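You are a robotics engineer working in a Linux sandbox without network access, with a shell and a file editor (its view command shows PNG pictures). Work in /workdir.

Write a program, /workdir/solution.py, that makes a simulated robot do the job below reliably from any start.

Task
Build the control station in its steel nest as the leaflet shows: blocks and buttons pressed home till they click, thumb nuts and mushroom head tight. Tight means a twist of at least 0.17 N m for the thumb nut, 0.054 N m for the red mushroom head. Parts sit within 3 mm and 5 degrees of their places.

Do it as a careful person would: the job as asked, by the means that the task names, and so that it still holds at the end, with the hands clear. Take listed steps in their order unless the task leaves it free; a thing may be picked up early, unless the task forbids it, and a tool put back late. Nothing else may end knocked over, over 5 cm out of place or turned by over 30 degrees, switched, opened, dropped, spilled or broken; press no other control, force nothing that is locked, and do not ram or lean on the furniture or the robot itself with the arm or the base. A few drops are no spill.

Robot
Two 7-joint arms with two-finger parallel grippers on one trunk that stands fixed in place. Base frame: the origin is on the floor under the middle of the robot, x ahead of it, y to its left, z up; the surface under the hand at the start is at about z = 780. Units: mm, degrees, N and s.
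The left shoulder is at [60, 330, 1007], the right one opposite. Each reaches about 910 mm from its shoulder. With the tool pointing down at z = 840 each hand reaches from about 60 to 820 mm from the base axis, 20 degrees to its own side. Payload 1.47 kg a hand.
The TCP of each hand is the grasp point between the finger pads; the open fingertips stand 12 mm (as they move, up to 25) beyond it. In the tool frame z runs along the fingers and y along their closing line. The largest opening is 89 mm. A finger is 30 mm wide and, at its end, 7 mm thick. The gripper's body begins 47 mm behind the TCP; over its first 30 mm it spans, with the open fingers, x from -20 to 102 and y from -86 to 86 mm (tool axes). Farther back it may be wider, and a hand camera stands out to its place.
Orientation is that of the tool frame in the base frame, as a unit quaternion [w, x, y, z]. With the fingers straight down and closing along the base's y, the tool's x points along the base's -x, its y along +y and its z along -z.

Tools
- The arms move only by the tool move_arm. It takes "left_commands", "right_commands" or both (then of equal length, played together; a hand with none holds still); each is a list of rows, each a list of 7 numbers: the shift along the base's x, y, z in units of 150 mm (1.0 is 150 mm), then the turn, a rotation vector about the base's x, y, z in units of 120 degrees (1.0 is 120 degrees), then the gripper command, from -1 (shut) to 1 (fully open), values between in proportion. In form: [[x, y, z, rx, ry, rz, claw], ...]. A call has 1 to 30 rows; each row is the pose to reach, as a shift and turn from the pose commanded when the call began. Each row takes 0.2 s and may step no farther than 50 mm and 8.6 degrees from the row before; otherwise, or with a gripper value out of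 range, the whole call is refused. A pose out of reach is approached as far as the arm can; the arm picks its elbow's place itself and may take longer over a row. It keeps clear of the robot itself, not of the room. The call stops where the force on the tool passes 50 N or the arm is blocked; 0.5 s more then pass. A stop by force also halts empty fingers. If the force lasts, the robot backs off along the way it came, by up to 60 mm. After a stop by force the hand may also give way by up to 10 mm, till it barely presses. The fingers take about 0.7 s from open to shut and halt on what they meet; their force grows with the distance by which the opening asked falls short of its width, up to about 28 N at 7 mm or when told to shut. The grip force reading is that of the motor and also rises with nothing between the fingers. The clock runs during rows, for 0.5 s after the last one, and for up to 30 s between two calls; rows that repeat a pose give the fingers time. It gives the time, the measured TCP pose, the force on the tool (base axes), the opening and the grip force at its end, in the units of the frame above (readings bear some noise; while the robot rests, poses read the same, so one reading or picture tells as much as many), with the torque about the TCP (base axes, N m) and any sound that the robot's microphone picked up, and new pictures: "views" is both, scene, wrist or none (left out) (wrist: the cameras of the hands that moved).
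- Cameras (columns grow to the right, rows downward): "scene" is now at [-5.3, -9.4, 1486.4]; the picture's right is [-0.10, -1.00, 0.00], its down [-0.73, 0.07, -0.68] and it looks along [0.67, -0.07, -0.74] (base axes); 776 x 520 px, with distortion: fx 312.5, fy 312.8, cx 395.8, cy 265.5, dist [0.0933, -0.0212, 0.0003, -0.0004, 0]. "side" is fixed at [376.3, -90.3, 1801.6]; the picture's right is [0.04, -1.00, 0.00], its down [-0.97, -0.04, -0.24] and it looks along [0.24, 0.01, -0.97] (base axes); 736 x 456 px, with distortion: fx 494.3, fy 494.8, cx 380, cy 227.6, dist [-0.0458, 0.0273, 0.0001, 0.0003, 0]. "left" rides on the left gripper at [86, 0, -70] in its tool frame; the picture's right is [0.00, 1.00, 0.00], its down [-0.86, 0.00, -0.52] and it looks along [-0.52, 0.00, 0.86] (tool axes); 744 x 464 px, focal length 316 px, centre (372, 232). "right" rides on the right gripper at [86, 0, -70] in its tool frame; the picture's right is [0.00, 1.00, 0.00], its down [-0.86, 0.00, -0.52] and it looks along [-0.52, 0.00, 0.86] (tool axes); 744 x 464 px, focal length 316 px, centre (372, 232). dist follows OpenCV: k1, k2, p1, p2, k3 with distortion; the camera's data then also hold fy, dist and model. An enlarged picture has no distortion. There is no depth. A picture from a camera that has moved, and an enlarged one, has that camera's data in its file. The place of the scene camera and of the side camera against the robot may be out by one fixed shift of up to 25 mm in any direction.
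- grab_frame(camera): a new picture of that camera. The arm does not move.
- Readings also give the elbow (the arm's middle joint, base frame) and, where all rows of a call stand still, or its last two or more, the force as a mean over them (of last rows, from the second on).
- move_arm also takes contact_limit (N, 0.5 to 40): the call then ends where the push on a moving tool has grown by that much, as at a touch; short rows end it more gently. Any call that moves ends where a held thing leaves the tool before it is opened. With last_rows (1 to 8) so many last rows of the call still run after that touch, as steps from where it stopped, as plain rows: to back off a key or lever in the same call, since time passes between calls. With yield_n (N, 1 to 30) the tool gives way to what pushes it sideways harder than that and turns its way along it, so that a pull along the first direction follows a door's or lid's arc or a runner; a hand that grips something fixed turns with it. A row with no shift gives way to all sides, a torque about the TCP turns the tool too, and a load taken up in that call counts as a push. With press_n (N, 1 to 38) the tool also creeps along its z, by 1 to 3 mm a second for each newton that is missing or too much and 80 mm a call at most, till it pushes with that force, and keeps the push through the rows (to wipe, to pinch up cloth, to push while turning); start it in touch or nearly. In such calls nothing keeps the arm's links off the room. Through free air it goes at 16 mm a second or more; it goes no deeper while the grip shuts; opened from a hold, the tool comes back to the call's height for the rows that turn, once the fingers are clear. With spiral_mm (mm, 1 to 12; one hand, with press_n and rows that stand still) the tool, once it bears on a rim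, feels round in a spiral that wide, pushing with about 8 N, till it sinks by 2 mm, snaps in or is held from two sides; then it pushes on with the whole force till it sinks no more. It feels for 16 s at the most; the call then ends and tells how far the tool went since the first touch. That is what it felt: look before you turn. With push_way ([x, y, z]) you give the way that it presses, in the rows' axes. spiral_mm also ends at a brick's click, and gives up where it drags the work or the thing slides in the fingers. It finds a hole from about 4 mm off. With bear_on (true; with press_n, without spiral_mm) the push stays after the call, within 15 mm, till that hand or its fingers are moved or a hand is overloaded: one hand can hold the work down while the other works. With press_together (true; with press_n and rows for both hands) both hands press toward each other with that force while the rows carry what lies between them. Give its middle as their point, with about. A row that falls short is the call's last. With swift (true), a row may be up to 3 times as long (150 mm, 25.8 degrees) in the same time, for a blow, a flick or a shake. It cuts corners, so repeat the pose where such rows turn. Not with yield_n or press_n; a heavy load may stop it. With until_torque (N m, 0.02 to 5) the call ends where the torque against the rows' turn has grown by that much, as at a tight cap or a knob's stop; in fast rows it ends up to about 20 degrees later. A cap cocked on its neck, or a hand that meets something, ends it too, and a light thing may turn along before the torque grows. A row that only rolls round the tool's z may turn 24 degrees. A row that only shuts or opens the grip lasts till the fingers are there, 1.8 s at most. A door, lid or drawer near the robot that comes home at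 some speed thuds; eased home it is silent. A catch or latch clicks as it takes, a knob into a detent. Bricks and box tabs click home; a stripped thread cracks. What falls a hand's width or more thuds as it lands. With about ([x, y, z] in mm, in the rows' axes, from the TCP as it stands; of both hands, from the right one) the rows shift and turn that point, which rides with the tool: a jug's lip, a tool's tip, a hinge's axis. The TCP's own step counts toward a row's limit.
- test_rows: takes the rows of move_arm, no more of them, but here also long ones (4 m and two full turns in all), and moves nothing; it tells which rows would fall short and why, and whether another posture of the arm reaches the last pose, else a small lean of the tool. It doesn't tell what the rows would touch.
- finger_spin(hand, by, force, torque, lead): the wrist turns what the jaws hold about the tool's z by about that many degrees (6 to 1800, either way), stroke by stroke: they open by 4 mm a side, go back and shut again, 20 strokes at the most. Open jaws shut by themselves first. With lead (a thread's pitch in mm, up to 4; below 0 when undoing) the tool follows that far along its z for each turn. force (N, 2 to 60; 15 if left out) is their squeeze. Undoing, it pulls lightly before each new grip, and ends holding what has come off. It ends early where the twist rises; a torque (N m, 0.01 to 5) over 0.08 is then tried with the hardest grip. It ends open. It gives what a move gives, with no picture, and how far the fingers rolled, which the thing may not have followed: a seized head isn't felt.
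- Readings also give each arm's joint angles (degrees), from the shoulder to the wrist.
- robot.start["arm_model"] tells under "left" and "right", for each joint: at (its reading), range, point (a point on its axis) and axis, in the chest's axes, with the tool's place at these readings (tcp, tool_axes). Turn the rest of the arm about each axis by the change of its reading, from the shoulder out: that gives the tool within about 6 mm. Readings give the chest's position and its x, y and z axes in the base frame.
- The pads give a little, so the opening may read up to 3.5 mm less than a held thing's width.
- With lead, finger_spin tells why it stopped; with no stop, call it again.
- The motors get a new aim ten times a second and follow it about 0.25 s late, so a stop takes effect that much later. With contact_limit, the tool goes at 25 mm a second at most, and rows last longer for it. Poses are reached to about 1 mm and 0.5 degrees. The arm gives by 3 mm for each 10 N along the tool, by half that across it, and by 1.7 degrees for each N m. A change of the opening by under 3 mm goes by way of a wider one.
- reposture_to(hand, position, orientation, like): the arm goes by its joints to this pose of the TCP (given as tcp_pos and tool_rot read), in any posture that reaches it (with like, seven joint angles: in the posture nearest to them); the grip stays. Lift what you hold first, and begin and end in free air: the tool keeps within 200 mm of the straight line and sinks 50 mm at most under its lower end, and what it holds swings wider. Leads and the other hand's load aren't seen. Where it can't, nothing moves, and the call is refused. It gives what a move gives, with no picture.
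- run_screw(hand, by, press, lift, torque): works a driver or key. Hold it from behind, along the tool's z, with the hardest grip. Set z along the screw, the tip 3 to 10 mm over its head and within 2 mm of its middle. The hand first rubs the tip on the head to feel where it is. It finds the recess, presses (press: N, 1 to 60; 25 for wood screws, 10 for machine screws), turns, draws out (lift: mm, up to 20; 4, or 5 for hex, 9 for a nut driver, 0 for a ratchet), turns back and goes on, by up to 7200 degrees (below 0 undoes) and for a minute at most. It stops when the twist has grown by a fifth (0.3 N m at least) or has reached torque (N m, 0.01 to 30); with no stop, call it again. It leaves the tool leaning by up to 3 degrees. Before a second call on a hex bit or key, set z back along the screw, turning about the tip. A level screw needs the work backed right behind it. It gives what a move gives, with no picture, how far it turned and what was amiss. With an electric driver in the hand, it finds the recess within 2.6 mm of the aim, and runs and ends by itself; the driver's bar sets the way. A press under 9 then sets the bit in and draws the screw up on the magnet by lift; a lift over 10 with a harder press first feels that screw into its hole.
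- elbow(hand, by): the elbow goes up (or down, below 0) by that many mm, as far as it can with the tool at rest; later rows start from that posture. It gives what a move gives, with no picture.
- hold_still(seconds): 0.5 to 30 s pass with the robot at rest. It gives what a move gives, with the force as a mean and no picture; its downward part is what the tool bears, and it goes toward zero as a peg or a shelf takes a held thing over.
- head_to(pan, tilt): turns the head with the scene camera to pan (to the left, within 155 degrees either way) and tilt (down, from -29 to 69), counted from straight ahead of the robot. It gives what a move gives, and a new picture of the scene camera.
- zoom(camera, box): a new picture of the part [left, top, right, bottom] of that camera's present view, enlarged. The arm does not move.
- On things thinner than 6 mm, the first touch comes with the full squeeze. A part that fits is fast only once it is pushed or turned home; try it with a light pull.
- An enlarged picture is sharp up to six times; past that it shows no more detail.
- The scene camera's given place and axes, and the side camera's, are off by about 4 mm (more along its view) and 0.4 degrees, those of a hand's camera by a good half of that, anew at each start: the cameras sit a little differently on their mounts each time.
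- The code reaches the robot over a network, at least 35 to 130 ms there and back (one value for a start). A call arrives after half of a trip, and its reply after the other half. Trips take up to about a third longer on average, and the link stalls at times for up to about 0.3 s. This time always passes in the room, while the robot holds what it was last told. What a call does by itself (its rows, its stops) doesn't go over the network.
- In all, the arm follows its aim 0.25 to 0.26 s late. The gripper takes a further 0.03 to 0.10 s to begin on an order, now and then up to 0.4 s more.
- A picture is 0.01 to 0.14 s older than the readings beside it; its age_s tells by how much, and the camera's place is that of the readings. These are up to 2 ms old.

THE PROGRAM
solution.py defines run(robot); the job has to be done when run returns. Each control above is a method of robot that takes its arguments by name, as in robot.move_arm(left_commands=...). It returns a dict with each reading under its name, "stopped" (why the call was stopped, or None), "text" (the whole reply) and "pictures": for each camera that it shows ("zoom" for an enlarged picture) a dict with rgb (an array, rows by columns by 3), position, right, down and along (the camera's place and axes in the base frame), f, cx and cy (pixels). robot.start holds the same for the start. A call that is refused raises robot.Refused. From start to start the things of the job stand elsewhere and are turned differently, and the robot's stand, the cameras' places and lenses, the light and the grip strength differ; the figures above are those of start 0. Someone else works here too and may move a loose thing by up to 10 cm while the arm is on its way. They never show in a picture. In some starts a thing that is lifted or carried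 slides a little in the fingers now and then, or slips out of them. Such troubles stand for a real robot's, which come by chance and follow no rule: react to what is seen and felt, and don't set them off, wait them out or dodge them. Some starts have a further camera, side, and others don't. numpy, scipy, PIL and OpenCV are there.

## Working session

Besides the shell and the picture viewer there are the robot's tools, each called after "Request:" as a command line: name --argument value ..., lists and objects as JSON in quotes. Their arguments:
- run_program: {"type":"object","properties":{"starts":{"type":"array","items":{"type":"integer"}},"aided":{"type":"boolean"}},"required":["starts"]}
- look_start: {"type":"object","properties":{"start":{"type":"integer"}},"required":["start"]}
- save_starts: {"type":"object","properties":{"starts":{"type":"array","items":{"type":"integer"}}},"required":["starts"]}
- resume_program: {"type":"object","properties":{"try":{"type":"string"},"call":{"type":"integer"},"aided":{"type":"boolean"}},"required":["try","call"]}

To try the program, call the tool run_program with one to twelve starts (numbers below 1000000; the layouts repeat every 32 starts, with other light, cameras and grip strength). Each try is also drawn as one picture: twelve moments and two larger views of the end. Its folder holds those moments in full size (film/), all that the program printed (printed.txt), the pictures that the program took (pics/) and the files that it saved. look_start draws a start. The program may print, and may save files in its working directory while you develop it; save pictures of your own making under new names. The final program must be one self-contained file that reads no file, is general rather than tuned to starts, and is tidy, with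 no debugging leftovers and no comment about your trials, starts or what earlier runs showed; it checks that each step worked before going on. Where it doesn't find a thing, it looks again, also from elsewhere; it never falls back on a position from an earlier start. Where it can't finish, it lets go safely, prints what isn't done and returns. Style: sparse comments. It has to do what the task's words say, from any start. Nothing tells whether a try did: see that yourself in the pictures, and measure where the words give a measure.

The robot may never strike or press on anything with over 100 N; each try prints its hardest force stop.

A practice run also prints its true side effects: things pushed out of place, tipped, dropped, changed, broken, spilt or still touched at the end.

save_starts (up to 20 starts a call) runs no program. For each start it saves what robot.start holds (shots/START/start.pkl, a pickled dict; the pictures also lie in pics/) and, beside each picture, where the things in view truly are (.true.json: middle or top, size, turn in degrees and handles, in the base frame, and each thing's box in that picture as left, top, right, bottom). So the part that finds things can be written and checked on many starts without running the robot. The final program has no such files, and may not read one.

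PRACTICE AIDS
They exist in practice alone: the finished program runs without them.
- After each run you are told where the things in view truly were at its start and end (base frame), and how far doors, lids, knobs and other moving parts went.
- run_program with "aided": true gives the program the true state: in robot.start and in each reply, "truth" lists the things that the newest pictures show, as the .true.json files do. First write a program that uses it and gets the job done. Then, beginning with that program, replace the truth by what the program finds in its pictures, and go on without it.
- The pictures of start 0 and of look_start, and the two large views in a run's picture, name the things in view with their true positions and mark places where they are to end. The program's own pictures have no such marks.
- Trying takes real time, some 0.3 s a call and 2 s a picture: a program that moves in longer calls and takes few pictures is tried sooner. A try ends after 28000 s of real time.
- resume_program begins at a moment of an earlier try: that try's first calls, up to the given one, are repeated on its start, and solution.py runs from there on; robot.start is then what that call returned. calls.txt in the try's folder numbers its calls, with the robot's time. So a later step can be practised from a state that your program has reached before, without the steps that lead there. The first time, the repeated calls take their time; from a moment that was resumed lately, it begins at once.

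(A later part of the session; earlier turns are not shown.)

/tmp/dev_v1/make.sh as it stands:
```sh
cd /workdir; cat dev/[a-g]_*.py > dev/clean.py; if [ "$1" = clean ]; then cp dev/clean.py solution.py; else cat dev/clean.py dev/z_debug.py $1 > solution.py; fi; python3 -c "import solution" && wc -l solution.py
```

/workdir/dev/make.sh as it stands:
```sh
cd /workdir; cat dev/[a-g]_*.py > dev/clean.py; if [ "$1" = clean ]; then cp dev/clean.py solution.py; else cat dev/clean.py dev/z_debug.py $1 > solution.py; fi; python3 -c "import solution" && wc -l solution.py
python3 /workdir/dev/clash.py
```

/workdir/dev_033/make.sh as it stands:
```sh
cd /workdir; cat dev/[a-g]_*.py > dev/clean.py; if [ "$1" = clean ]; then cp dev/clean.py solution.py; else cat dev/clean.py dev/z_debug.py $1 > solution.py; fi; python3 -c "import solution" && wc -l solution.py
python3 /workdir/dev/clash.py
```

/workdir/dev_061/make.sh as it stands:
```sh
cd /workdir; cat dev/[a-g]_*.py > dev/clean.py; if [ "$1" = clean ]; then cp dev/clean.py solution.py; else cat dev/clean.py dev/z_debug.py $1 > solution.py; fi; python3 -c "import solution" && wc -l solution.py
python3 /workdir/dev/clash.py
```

Request:
run_program --starts '[74,75,76,77,78]' --aided true

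```text
start 74: the program ran to its end; ended at 935 s after 565 calls; force stops 0; side effects: none; picture: runs/062_start74/film.png
truly, at the start (base frame, mm): steel nest middle [583.0, 184.0, 789.0], turned -177.0 degrees; station box middle [544.0, 407.0, 817.0], turned -83.0 degrees; cable gland middle [692.0, 431.0, 794.0], turned -98.0 degrees; cable gland middle [790.0, 264.0, 790.0], turned -106.0 degrees; station cover middle [634.0, 417.0, 795.0], turned -83.0 degrees; green contact block middle [702.0, -129.0, 801.0], turned -138.0 degrees; blue lamp block middle [581.0, -107.0, 801.0], turned -84.0 degrees; red contact block middle [780.0, -83.0, 797.0], turned 36.0 degrees; thumb nut middle [468.0, 94.0, 788.0], turned 151.0 degrees; thumb nut middle [652.0, -139.0, 792.0], turned -16.0 degrees; green run button middle [611.0, -276.0, 797.0], turned 118.0 degrees; blue pilot lens middle [606.0, -152.0, 798.0], turned 0.0 degrees; stop actuator middle [702.0, 63.0, 799.0], turned 122.0 degrees; red mushroom head middle [678.0, -236.0, 795.0], turned 0.0 degrees; button tray middle [606.0, -152.0, 787.0], turned -90.0 degrees; housing tray middle [612.0, 414.0, 787.0], turned -83.0 degrees
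truly, at the end (base frame, mm): steel nest middle [583.0, 184.0, 789.0], turned -177.0 degrees; station box middle [583.0, 185.0, 823.0], turned -177.0 degrees; cable gland middle [479.0, 179.0, 810.0], turned -177.0 degrees; cable gland middle [688.0, 190.0, 810.0], turned 3.0 degrees; station cover middle [584.0, 185.0, 831.0], turned -177.0 degrees; green contact block middle [625.0, 187.0, 812.0], turned -177.0 degrees; blue lamp block middle [583.0, 185.0, 812.0], turned -177.0 degrees; red contact block middle [541.0, 182.0, 812.0], turned 3.0 degrees; thumb nut middle [663.0, 189.0, 856.0], turned -157.0 degrees; thumb nut middle [503.0, 180.0, 856.0], turned -136.0 degrees; green run button middle [626.0, 187.0, 845.0], turned 127.0 degrees; blue pilot lens middle [584.0, 185.0, 847.0], turned 33.0 degrees; stop actuator middle [542.0, 183.0, 851.0], turned 141.0 degrees; red mushroom head middle [542.0, 183.0, 879.0], turned -5.0 degrees; orange wooden block middle [512.0, -394.0, 802.0], turned 4.0 degrees; yellow wooden block middle [523.0, -464.0, 802.0], turned 15.0 degrees
The control station is built.

start 75: the program ran to its end; ended at 1395 s after 830 calls; force stops 0; side effects: cs run is still touched; picture: runs/062_start75/film.png
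truly, at the start (base frame, mm): steel nest middle [434.0, 127.0, 789.0], turned 66.0 degrees; station box middle [490.0, 415.0, 817.0], turned -90.0 degrees; cable gland middle [653.0, 407.0, 794.0], turned 2.0 degrees; cable gland middle [743.0, 40.0, 790.0], turned 38.0 degrees; station cover middle [580.0, 415.0, 795.0], turned -90.0 degrees; green contact block middle [509.0, -109.0, 801.0], turned 161.0 degrees; blue lamp block middle [640.0, -90.0, 801.0], turned -68.0 degrees; red contact block middle [659.0, 96.0, 797.0], turned -144.0 degrees; thumb nut middle [601.0, 221.0, 788.0], turned 60.0 degrees; thumb nut middle [648.0, 152.0, 788.0], turned 124.0 degrees; green run button middle [558.0, -240.0, 797.0], turned 0.0 degrees; blue pilot lens middle [662.0, 36.0, 794.0], turned 76.0 degrees; stop actuator middle [585.0, 59.0, 799.0], turned 76.0 degrees; red mushroom head middle [465.0, -185.0, 795.0], turned 117.0 degrees; button tray middle [558.0, -155.0, 787.0], turned -90.0 degrees; orange wooden block middle [478.0, -375.0, 802.0], turned -8.0 degrees
truly, at the end (base frame, mm): steel nest middle [434.0, 127.0, 789.0], turned 66.0 degrees; station box middle [435.0, 127.0, 823.0], turned 66.0 degrees; cable gland middle [477.0, 223.0, 810.0], turned 66.0 degrees; cable gland middle [393.0, 31.0, 810.0], turned -114.0 degrees; station cover middle [436.0, 127.0, 831.0], turned 66.0 degrees; green contact block middle [418.0, 89.0, 812.0], turned -113.0 degrees; blue lamp block middle [435.0, 127.0, 812.0], turned -114.0 degrees; red contact block middle [452.0, 166.0, 812.0], turned -114.0 degrees; thumb nut middle [403.0, 54.0, 856.0], turned 35.0 degrees; thumb nut middle [467.0, 201.0, 856.0], turned 158.0 degrees; green run button middle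 [148.0, 361.0, 779.0], turned 83.0 degrees; blue pilot lens middle [436.0, 127.0, 847.0], turned 43.0 degrees; stop actuator middle [453.0, 166.0, 851.0], turned 152.0 degrees; red mushroom head middle [453.0, 166.0, 879.0], turned 167.0 degrees; yellow wooden block middle [475.0, -444.0, 802.0], turned 3.0 degrees; orange wooden block middle [478.0, -375.0, 802.0], turned -8.0 degrees
truly, parts that move: green test key slides from 0 (shut) to 2 (open) mm: -0 at the start, -0 to -0 on the way, -0 at the end; rear probe pin slides from 0 (shut) to 2 (open) mm: -0 at the start, -0 to -0 on the way, -0 at the end; front probe pin slides from 0 (shut) to 2 (open) mm: -0 at the start, -0 to -0 on the way, -0 at the end; tester power switch turns from -18 (shut) to 18 (open) degrees: -18 at the start, -18 to -18 on the way, -18 at the end
Not done: run button

start 76: the program ran to its end; ended at 1754 s after 974 calls; force stops 1, the hardest at 66 N; side effects: none; picture: runs/062_start76/film.png
truly, at the start (base frame, mm): steel nest middle [458.0, 70.0, 789.0], turned -2.0 degrees; station box middle [488.0, 401.0, 817.0], turned -86.0 degrees; cable gland middle [643.0, 403.0, 794.0], turned -46.0 degrees; cable gland middle [674.0, 159.0, 790.0], turned 153.0 degrees; station cover middle [411.0, 367.0, 791.0], turned -86.0 degrees; green contact block middle [678.0, 88.0, 797.0], turned 158.0 degrees; blue lamp block middle [583.0, -117.0, 801.0], turned -89.0 degrees; red contact block middle [493.0, -106.0, 801.0], turned -116.0 degrees; thumb nut middle [428.0, 213.0, 788.0], turned 52.0 degrees; thumb nut middle [735.0, -76.0, 788.0], turned 81.0 degrees; green run button middle [632.0, -232.0, 797.0], turned -162.0 degrees; blue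 pilot lens middle [428.0, -78.0, 796.0], turned 22.0 degrees; stop actuator middle [609.0, 21.0, 799.0], turned -77.0 degrees; red mushroom head middle [497.0, -196.0, 795.0], turned -164.0 degrees; housing tray middle [556.0, 406.0, 787.0], turned -86.0 degrees; button tray middle [558.0, -155.0, 787.0], turned -90.0 degrees
truly, at the end (base frame, mm): steel nest middle [452.0, 72.0, 789.0], turned -2.0 degrees; station box middle [453.0, 71.0, 823.0], turned -2.0 degrees; cable gland middle [643.0, 403.0, 794.0], turned -46.0 degrees; cable gland middle [674.0, 159.0, 790.0], turned 153.0 degrees; station cover middle [411.0, 367.0, 791.0], turned -86.0 degrees; green contact block middle [504.0, 58.0, 818.0], turned 89.0 degrees; blue lamp block middle [432.0, 69.0, 812.0], turned 11.0 degrees; red contact block middle [535.0, 190.0, 797.0], turned -90.0 degrees; thumb nut middle [428.0, 213.0, 788.0], turned 52.0 degrees; thumb nut middle [735.0, -76.0, 788.0], turned 81.0 degrees; green run button middle [632.0, -232.0, 797.0], turned -162.0 degrees; blue pilot lens middle [428.0, -78.0, 796.0], turned 22.0 degrees; stop actuator middle [609.0, 21.0, 799.0], turned -77.0 degrees; red mushroom head middle [497.0, -196.0, 795.0], turned -163.0 degrees; yellow wooden block middle [455.0, -427.0, 802.0], turned -5.0 degrees; housing tray middle [556.0, 406.0, 787.0], turned -86.0 degrees
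^
  File "solution.py", line 2078, in _
    if time.time()-D.t0>D.cap: raise Enough()
                               ^^^^^^^^^^^^^^
<run_path>.Enough

start 77: the program ran to its end; ended at 925 s after 504 calls; force stops 0; side effects: none; picture: runs/062_start77/film.png
truly, at the start (base frame, mm): steel nest middle [505.0, -10.0, 789.0], turned -16.0 degrees; station box middle [490.0, 265.0, 817.0], turned -90.0 degrees; cable gland middle [649.0, 305.0, 794.0], turned 99.0 degrees; cable gland middle [706.0, 176.0, 790.0], turned -153.0 degrees; station cover middle [580.0, 265.0, 795.0], turned -90.0 degrees; green contact block middle [439.0, -128.0, 797.0], turned -170.0 degrees; blue lamp block middle [467.0, -389.0, 801.0], turned -116.0 degrees; red contact block middle [473.0, -325.0, 801.0], turned 57.0 degrees; thumb nut middle [665.0, 68.0, 788.0], turned -168.0 degrees; thumb nut middle [667.0, -49.0, 788.0], turned -83.0 degrees; green run button middle [499.0, -271.0, 797.0], turned 91.0 degrees; blue pilot lens middle [710.0, -154.0, 794.0], turned -103.0 degrees; stop actuator middle [748.0, -20.0, 799.0], turned 110.0 degrees; red mushroom head middle [594.0, -366.0, 795.0], turned 90.0 degrees; housing tray middle [558.0, 265.0, 787.0], turned -90.0 degrees; button tray middle [558.0, -305.0, 787.0], turned -90.0 degrees
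truly, at the end (base frame, mm): steel nest middle [505.0, -10.0, 789.0], turned -16.0 degrees; station box middle [506.0, -10.0, 823.0], turned -16.0 degrees; cable gland middle [606.0, -40.0, 810.0], turned -16.0 degrees; cable gland middle [405.0, 19.0, 810.0], turned 164.0 degrees; station cover middle [526.0, 68.0, 791.0], turned -15.0 degrees; green contact block middle [465.0, 1.0, 812.0], turned 164.0 degrees; blue lamp block middle [542.0, -430.0, 794.0], turned 178.0 degrees; red contact block middle [546.0, -22.0, 812.0], turned 164.0 degrees; thumb nut middle [665.0, 68.0, 788.0], turned -168.0 degrees; thumb nut middle [667.0, -49.0, 788.0], turned -83.0 degrees; green run button middle [499.0, -271.0, 797.0], turned 91.0 degrees; blue pilot lens middle [710.0, -154.0, 794.0], turned -103.0 degrees; stop actuator middle [748.0, -20.0, 799.0], turned 110.0 degrees; red mushroom head middle [594.0, -366.0, 795.0], turned 90.0 degrees; orange wooden block middle [447.0, -537.0, 802.0], turned -3.0 degrees; white wooden block middle [511.0, -530.0, 802.0], turned 9.0 degrees
Not done: blue lamp block, cover, thumb nut, thumb nut, run button, pilot lens, stop actuator, mushroom head

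start 78: the program ran to its end; ended at 1939 s after 931 calls; force stops 0; side effects: none; picture: runs/062_start78/film.png
truly, at the start (base frame, mm): steel nest middle [563.0, 130.0, 789.0], turned -90.0 degrees; station box middle [490.0, 415.0, 817.0], turned -90.0 degrees; cable gland middle [649.0, 422.0, 794.0], turned -139.0 degrees; cable gland middle [429.0, 239.0, 790.0], turned 50.0 degrees; station cover middle [580.0, 415.0, 795.0], turned -90.0 degrees; green contact block middle [414.0, -122.0, 797.0], turned 20.0 degrees; blue lamp block middle [571.0, -121.0, 801.0], turned -133.0 degrees; red contact block middle [484.0, -107.0, 801.0], turned -157.0 degrees; thumb nut middle [461.0, 96.0, 788.0], turned 124.0 degrees; thumb nut middle [665.0, 214.0, 788.0], turned -101.0 degrees; green run button middle [617.0, -223.0, 797.0], turned 100.0 degrees; blue pilot lens middle [646.0, 122.0, 794.0], turned 148.0 degrees; stop actuator middle [696.0, 138.0, 799.0], turned -93.0 degrees; red mushroom head middle [656.0, -152.0, 796.0], turned 54.0 degrees; housing tray middle [558.0, 415.0, 787.0], turned -90.0 degrees; button tray middle [558.0, -155.0, 787.0], turned -90.0 degrees
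truly, at the end (base frame, mm): steel nest middle [563.0, 130.0, 789.0], turned -90.0 degrees; station box middle [564.0, 129.0, 823.0], turned -90.0 degrees; cable gland middle [649.0, 422.0, 794.0], turned -139.0 degrees; cable gland middle [429.0, 239.0, 790.0], turned 50.0 degrees; station cover middle [580.0, 415.0, 795.0], turned -90.0 degrees; green contact block middle [209.0, -31.0, 790.0], turned -18.0 degrees; blue lamp block middle [551.0, 150.0, 812.0], turned 10.0 degrees; red contact block middle [490.0, 84.0, 803.0], turned -83.0 degrees; thumb nut middle [460.0, 96.0, 788.0], turned 122.0 degrees; thumb nut middle [665.0, 214.0, 788.0], turned -101.0 degrees; green run button middle [617.0, -223.0, 797.0], turned 100.0 degrees; blue pilot lens middle [646.0, 122.0, 794.0], turned 148.0 degrees; stop actuator middle [696.0, 138.0, 799.0], turned -93.0 degrees; red mushroom head middle [656.0, -152.0, 796.0], turned 54.0 degrees; yellow wooden block middle [434.0, -457.0, 802.0], turned 0.0 degrees; orange wooden block middle [441.0, -387.0, 802.0], turned -11.0 degrees
truly, parts that move: pendant enabling bar slides from 0 (shut) to 2 (open) mm: -0 at the start, -0 to -0 on the way, -0 at the end
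^
  File "solution.py", line 2078, in _
    if time.time()-D.t0>D.cap: raise Enough()
                               ^^^^^^^^^^^^^^
<run_path>.Enough
```

```bash
cd /workdir; sh dev/make.sh clean >/dev/null; for s in 74 75 76 77 78; do echo == $s; grep "LIES\|RESULT.*False\|TROUBLE\|found\|PLAN.*relay\|TIP\|force on the tool pass" runs/062_start$s/log.txt | grep -v "slipped out" | sed 's/ real [0-9]*//; s/^\[ *[0-9]* c\([0-9]*\)\] */\1 /; s/  */ /g; s/ contact//; s/err xy//; s/ op .*lean/ lean/; s/ yaw [-0-9.]*//' | cut -c1-95 | head -48; done
```

```text
== 74
120 LIES green block [ 702. -129. 801.] [784.0, 819.0] tilt 0
133 found green block 0.82 [ 703. -128. 783.]  [0.5 0.8] foot -0.6 tilt 0.0/0
176 PLAN red block [780. -82. 779.] relay to [610. 60. 779.] right cost 4.0 w 32 lean 22
238 PLAN gland [791. 264. 779.] relay to [610. 60. 779.] left cost 19.5 w 32 lean 12
248 TIP
251 LIES cable gland [479. 179. 810.] [799.0, 820.0] tilt 3
251 LIES cable gland [816. 227. 790.] [780.0, 800.0] tilt 180
263 found gland 0.83 [816. 228. 779.]  [0.1 0.6] foot -0.6 tilt 0.0/180
263 PLAN gland [816. 228. 779.] relay to [610. 60. 779.] left cost 4.5 w 20 lean 22
344 TIP
347 LIES thumb nut [658. -84. 796.] [780.0, 811.0] tilt 90
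358 found thumb nut 0.75 [650. -82. 795.]  [0.2 0.7] foot 3.4 tilt 90.0/90
358 PLAN thumb nut [650. -82. 795.] relay to [ 412. -100. 795.] right cost 8.6 w 24 lean 90
370 PLAN thumb nut [421. -99. 795.] relay to [ 412. -100. 795.] left cost 14.9 w 24 lean 156
374 TROUBLE it needs another grip
374 PLAN thumb nut [421. -97. 799.] relay to [ 412. -100. 795.] left cost 10.8 w 24 lean 156
376 TROUBLE it is not where it was
388 found thumb nut 0.84 [413. -99. 791.]  [-0.2 -0. ] foot 3.4 tilt 90.0/90
388 PLAN thumb nut [413. -99. 791.] relay to [ 420. -100. 783.] right cost 14.2 w 24 lean 24
424 PLAN run button [ 611. -276. 783.] relay to [610. 60. 779.] right cost 1.3 w 29 lean 0
435 LIES green run button [621. -26. 797.] [784.0, 810.0] tilt 0
446 found run button 0.65 [621. -25. 783.]  [-0.1 1. ] foot -0.5 tilt 0.0/0
526 LIES red mushroom head [584. 4. 793.] [777.0, 809.0] tilt 15
539 found mushroom head 0.87 [584. 2. 781.]  [0. 0.4] foot 2.3 tilt 13.8/15
== 75
143 LIES blue lamp block [634. -84. 801.] [784.0, 819.0] tilt 0
154 found blue lamp block 0.70 [634. -85. 784.]  [ 0.2 -1. ] foot -0.0 tilt 0.0/0
222 TROUBLE the fingers missed it
232 found gland 0.77 [736. -13. 780.]  [ 0.5 -0.9] foot -0.1 tilt 0.0/0
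232 PLAN gland [736. -13. 780.] relay to [570. 140. 780.] right cost 4.5 w 20 lean 22
295 found cover 0.71 [599. 413. 784.]  [ 0.7 -0.7] foot -0.1 tilt 0.0/0
325 TIP
327 LIES thumb nut [601. 221. 788.] [780.0, 796.0] tilt 0
327 LIES thumb nut [561. 123. 788.] [780.0, 796.0] tilt 0
338 found thumb nut 0.90 [562. 122. 780.]  [ 0.6 -0.5] foot -0.1 tilt 0.0/0
378 found thumb nut 0.89 [561. 122. 780.]  [ 0.6 -0.5] foot -0.1 tilt 0.0/0
386 TIP
389 LIES thumb nut [403. 54. 856.] [848.0, 864.0] tilt 0
389 LIES thumb nut [690. 174. 790.] [775.0, 806.0] tilt 35
400 found thumb nut 0.74 [382. -9. 792.]  [-22.9 -55.1] foot -68.1 tilt 90.0/0
400 PLAN thumb nut [382. -9. 792.] relay to [502. 40. 796.] right cost 10.4 w 24 lean 90
406 TROUBLE it is not where it was
494 found thumb nut 0.87 [696. 176. 780.]  [-0.2 -1. ] foot -0.1 tilt 0.0/1
530 TIP
692 found run button 0.52 [ 663. -698. 788.]  [ 508. -1046.5] foot 20.5 tilt 9.7/118
694 TROUBLE it needs another grip
696 TROUBLE it needs another grip
696 PLAN run button [ 645. -689. 784.] relay to [ 370. -300. 780.] right cost 3.0 w 29 lean 22
701 TROUBLE something is in the way of the fingers
710 found run button 0.52 [ 663. -697. 787.]  [ 508.2 -1046.6] foot 19.9 tilt 8.4/116
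712 TROUBLE it needs another grip
714 TROUBLE it needs another grip
716 TROUBLE it needs another grip
716 RESULT run button False
728 LIES blue pilot lens [576. 195. 797.] [780.0, 814.0] tilt 11
739 found pilot lens 0.72 [573. 191. 780.]  [ 0.8 -0.4] foot -0.1 tilt 0.0/0
770 TIP
772 LIES stop actuator [541. 93. 799.] [780.0, 818.0] tilt 0
784 found stop actuator 0.73 [541. 92. 780.]  [ 0.2 -0.9] foot -0.0 tilt 0.0/0
== 76
119 TIP
122 LIES green block [474. 82. 815.] [795.0, 835.0] tilt 69
135 TROUBLE the robot refused: row 1 steps farther than a row can; nothing moved
149 TROUBLE the robot refused: row 1 steps farther than a row can; nothing moved
163 TROUBLE the robot refused: row 1 steps farther than a row can; nothing moved
177 TROUBLE the robot refused: row 1 steps farther than a row can; nothing moved
191 TROUBLE the robot refused: row 1 steps farther than a row can; nothing moved
205 TROUBLE the robot refused: row 1 steps farther than a row can; nothing moved
205 RESULT green block False
216 LIES blue lamp block [439. 69. 812.] [801.0, 823.0] tilt 90
480 TROUBLE the blue lamp block was not found
480 RESULT blue lamp block False
557 TROUBLE it does not go in
650 TROUBLE it does not go in
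739 TROUBLE it does not go in
826 TROUBLE it does not go in
914 TROUBLE it does not go in
941 > move_arm ['stops so far: 1, the hardest at 66 N', 'stopped in row 3 (left hand): the forc
941 TROUBLE the arm was stopped: stopped in row 3 (left hand): the force on the tool passed its
967 TROUBLE it sits badly in the fingers
967 RESULT red block False
== 77
117 TIP
120 LIES green block [ 441. -116. 793.] [780.0, 807.0] tilt 90
135 found green block 0.72 [ 445. -134. 794.]  [ 0.3 -0.4] foot 0.1 tilt 90.0/90
135 PLAN green block [ 445. -134. 794.] relay to [ 342. -140. 798.] right cost 8.5 w 20 lean 90
148 PLAN green block [ 342. -141. 794.] relay to [ 360. -140. 784.] left cost 10.0 w 20 lean 66
192 TIP
195 LIES blue lamp block [ 545. -431. 794.] [784.0, 804.0] tilt 90
216 found blue lamp block 0.58 [ 563. -431. 794.]  [ 0.4 -0.1] foot 0.2 tilt 90.0/90
216 PLAN blue lamp block [ 563. -431. 794.] relay to [ 370. -448. 794.] right cost 14.2 w 35.0 
224 TROUBLE the fingers have no good hold
233 found blue lamp block 0.60 [ 562. -430. 794.]  [-0.2 -0.9] foot 0.2 tilt 90.0/90
233 PLAN blue lamp block [ 562. -430. 794.] relay to [ 370. -448. 794.] right cost 14.9 w 35.0 
241 TROUBLE the fingers have no good hold
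250 found blue lamp block 0.63 [ 562. -430. 794.]  [-0.4 -0.6] foot 0.2 tilt 90.0/90
250 PLAN blue lamp block [ 562. -430. 794.] relay to [ 370. -448. 794.] right cost 14.9 w 35.0 
258 TROUBLE the fingers have no good hold
267 found blue lamp block 0.63 [ 562. -430. 794.]  [-0.1 -0.5] foot 0.2 tilt 90.0/90
267 PLAN blue lamp block [ 562. -430. 794.] relay to [ 370. -448. 794.] right cost 16.1 w 35.0 
275 TROUBLE the fingers have no good hold
284 found blue lamp block 0.61 [ 561. -430. 794.]  [-0.4 -0.6] foot 0.2 tilt 90.0/90
284 PLAN blue lamp block [ 561. -430. 794.] relay to [ 370. -448. 794.] right cost 16.1 w 35.0 
293 TROUBLE the fingers have no good hold
302 found blue lamp block 0.60 [ 561. -430. 794.]  [-0.9 -0.6] foot 0.2 tilt 90.0/90
302 PLAN blue lamp block [ 561. -430. 794.] relay to [ 370. -448. 794.] right cost 16.9 w 35.0 
310 TROUBLE the fingers have no good hold
310 RESULT blue lamp block False
329 found blue lamp block 0.65 [ 560. -430. 794.]  [ 0.3 -0.6] foot 0.2 tilt 90.0/90
338 LIES red block [ 474. -317. 801.] [784.0, 819.0] tilt 0
349 found red block 0.81 [ 474. -317. 784.]  [-0.1 -0.5] foot 0.2 tilt 0.0/0
377 TIP
380 LIES cable gland [620. 48. 790.] [780.0, 800.0] tilt 90
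380 LIES cable gland [706. 176. 790.] [780.0, 800.0] tilt 0
391 found gland 0.75 [620. 47. 780.]  [ 0.1 -1.1] foot 0.2 tilt 0.0/90
437 LIES station cover [526. 68. 791.] [780.0, 802.0] tilt 0
448 found cover 0.72 [526. 67. 780.]  [ 0.2 -0.8] foot 0.1 tilt 0.0/0
448 TROUBLE no hand can get hold of it
458 found cover 0.75 [526. 67. 780.]  [ 0.3 -0.8] foot 0.1 tilt 0.0/0
458 TROUBLE no hand can get hold of it
469 found cover 0.70 [526. 67. 780.]  [ 0.3 -1. ] foot 0.1 tilt 0.0/0
469 TROUBLE no hand can get hold of it
480 found cover 0.70 [526. 67. 780.]  [ 0.3 -0.7] foot 0.1 tilt 0.0/0
480 TROUBLE no hand can get hold of it
490 found cover 0.73 [526. 67. 780.]  [ 0.1 -0.9] foot 0.1 tilt 0.0/0
490 TROUBLE no hand can get hold of it
501 found cover 0.72 [526. 67. 780.]  [ 0.1 -0.9] foot 0.0 tilt 0.0/0
501 TROUBLE no hand can get hold of it
501 RESULT cover False
== 78
100 LIES station box [472. 409. 817.] [784.0, 850.0] tilt 0
112 found box 0.71 [472. 409. 784.]  [0.4 0.4] foot 0.1 tilt 0.0/0
140 TIP
406 TROUBLE the green block was not found
406 RESULT green block False
418 LIES blue lamp block [551. 150. 812.] [801.0, 823.0] tilt 90
556 found green block 0.43 [552. 151. 823.]  [342.1 182.9] foot 7.4 tilt 177.0/90
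680 TROUBLE the blue lamp block was not found
680 RESULT blue lamp block False
692 LIES red block [490. 84. 803.] [780.0, 826.0] tilt 55
841 found blue lamp block 0.47 [505. 85. 816.]  [-44.4 -64.2] foot -19.8 tilt 175.2/90
```

```bash
cd /workdir; awk -F'[c\\]]' '{n=$2+0} (n>=123 && n<=136) || (n>=934 && n<=942)' runs/062_start76/log.txt | cut -c1-190; echo; awk -F'[c\\]]' '{n=$2+0} n>=216 && n<=224' runs/062_start77/log.txt | cut -c1-190; grep -h " search" runs/062_start76/log.txt | head -4;  awk -F'[c\\]]' '{n=$2+0} (n>=418 && n<=432) || (n>=692 && n<=706)' runs/062_start78/log.txt | grep search
```

```text
[ 206 c123] TROUBLE it slipped out of the fingers
[ 214 c125]   went left [ 430.  104. 1022.] -91 [ 23  22  12  79 175 -79 -56] aside 11 [443. 121.  82.]
[ 216 c127]   went left [ 481.   79. 1036.] -91 [ 21  40  24  52 165 -91 -52] aside 21 [497. 120.  85.]
[ 221 c130]   MOVE OFF left [8.41 7.6  4.14] [ 457.29   63.2  1022.36] [   3   48   70   63  135  -95 -176]
[ 221 c130]   went left [ 466.   71. 1026.] -236 [   3   48   70   63  135  -95 -176] aside 71 [484. -23.  83.]
[ 222 c132]   MOVE OFF left [ 11.28 -48.71 -11.43] [ 453.12  120.31 1036.83] [   2   49   73   64  134  -95 -176]
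[ 222 c132]   went left [ 464.   72. 1025.] -237 [   2   49   73   64  134  -95 -176] aside 77 [482. -24.  83.]
[ 222 c133] search (False, 0.6) {} 0s views [46, 49] [481.  76.] missing ['green contact block']
[ 222 c133] search (True, 0.6) {} 11s views [46, 49] [481.  76.] missing ['green contact block']
[ 237 c135] TROUBLE the robot refused: row 1 steps farther than a row can; nothing moved
[ 240 c136]   went left [ 494.  493. 1061.] -90 [ -32   33   23   59  168  -91 -103] aside 22 [491.  69.  88.]
[1670 c934]   load #251 red contact block sc 0.88 [540.3 190.3 779.8] err xy [0.1 0.3] foot -0.4 yaw -0.1 tilt 0.0/0
[1671 c935]   feel False [0.9 0.  0.5] F [ 0.2  0.2 -0.6]
[1675 c936]   went left [463.  74. 879.] 88 [  8   8  25 123  -4  49 -57] aside 15 [418. -60.  66.]
[1675 c937]   load #252 red contact block sc 0.83 [462.8  69.6 834.3] err xy [-0.1  0.7] foot 0.5 yaw -0.6 tilt 2.8/3
[1675 c937]       SHIFT [-1.14  0.26  3.13] [-0.49 -3.15  0.09] w 19.9
[1675 c937]   base #252 box sc 0.16 [458.6  69.7 789.2] err xy [ 6.6 -2.4] foot -0.9 yaw -0.4 tilt 0.1/0
[1675 c937]       moved [0. 0. 0.]
[1678 c939]   MOVE OFF left [ 6.58 -1.42 21.91] [500.72  74.42 849.39] [  5  14  26 119  -6  44 -59]
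[1678 c940]   load #253 red contact block sc 0.84 [509.2  66.2 827.4] err xy [-0.6  0.3] foot -0.1 yaw -0.0 tilt 2.3/3
[1678 c940]   base #253 box sc 0.16 [458.6  69.7 789.2] err xy [ 5.6 -1.4] foot -0.9 yaw -0.4 tilt 0.1/0
[1678 c940]       moved [0. 0. 0.]
[1679 c941]    > move_arm ['stops so far: 1, the hardest at 66 N', 'stopped in row 3 (left hand): the force on the tool passed its limit at 66 N (the readings are from after the stop); the c
[1679 c941] TROUBLE the arm was stopped: stopped in row 3 (left hand): the force on the tool passed its limit at 66 N (the readings are from after the stop); the commanded pose is now the me
[1683 c942]    > move_arm ['stops so far: 1, the hardest at 66 N']
[1683 c942]   went left [533. 189. 877.] -180 [  3   9  14 122  -5  46  20] aside 9 [421.  18.  64.]

[ 378 c216] search (False, 0.6) {} 2s views [67, 70] [ 467. -389.] missing ['blue lamp block']
[ 378 c216] search (True, 0.6) {} 10s views [67, 70] [ 467. -389.] missing ['blue lamp block']
[ 378 c216]    found blue lamp block 0.58 [ 563. -431.  794.] err xy [ 0.4 -0.1] foot 0.2 yaw 40.5 tilt 90.0/90
[ 378 c216] PLAN blue lamp block [ 563. -431.  794.] relay to [ 370. -448.  794.] right cost 14.2 w 35.0 op 43.0 [ 2.   9.  17.5] lean 90 real 634
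[ 398 c218]   went right [ 546. -422.  876.] -88 [   1   11  -12  119    3   50 -105] aside 10 [434. 103.  67.]
[ 398 c219]   confirm #71 blue lamp block sc 0.87 [ 562.8 -430.6  794.2] err xy [0.3 0. ] foot 0.2 yaw -77.1 tilt 90.0/90
[ 399 c220]   settle 1 [-0.4 -0.   0.2] [0.2 0.  0.3]
[ 402 c221]   feel False [-0.1  0.3 -0.3] F [-0.6  1.  -0.4]
[ 403 c223]   load UNCLEAR #72 blue lamp block sc 0.00 [ 545.1 -430.9  794.3] err xy [-17.4  -1.2] foot 0.3 yaw 86.1 tilt 90.0/90
[ 404 c224] TROUBLE the fingers have no good hold
[ 222 c133] search (False, 0.6) {} 0s views [46, 49] [481.  76.] missing ['green contact block']
[ 222 c133] search (True, 0.6) {} 11s views [46, 49] [481.  76.] missing ['green contact block']
[ 362 c229] search (False, 0.6) {} 1s views [82, 85] [424.  72.] missing ['green contact block', 'blue lamp block']
[ 362 c229] search (True, 0.6) {} 21s views [82, 85] [424.  72.] missing ['green contact block', 'blue lamp block']
[ 804 c429] search (False, 0.6) {} 2s views [162, 165] [553. 168.] missing ['green contact block', 'blue lamp block']
[ 804 c429] search (True, 0.6) {} 24s views [162, 165] [553. 168.] missing ['green contact block', 'blue lamp block']
[1420 c703] search (False, 0.6) {} 4s views [272, 275] [530. 118.] missing ['blue lamp block', 'red contact block']
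[1420 c703] search (True, 0.6) {} 25s views [272, 275] [530. 118.] missing ['blue lamp block', 'red contact block']
```

```bash
cd /workdir; cat runs/0{59,60,61}_*/log.txt runs/062_start7{4,5,7,8}/log.txt | grep " went " | sed 's/.*\] *-\?[0-9]* \[//; s/\].*//' | awk '{n++; if($6<0) f++; if($6<20) s++} END{print n,f+0,s+0}'; python3 dev/show.py 062_start76 82 84 062_start78 162 164 272 274 -r -c 2 -w 744
```

```text
3365 15 17
```

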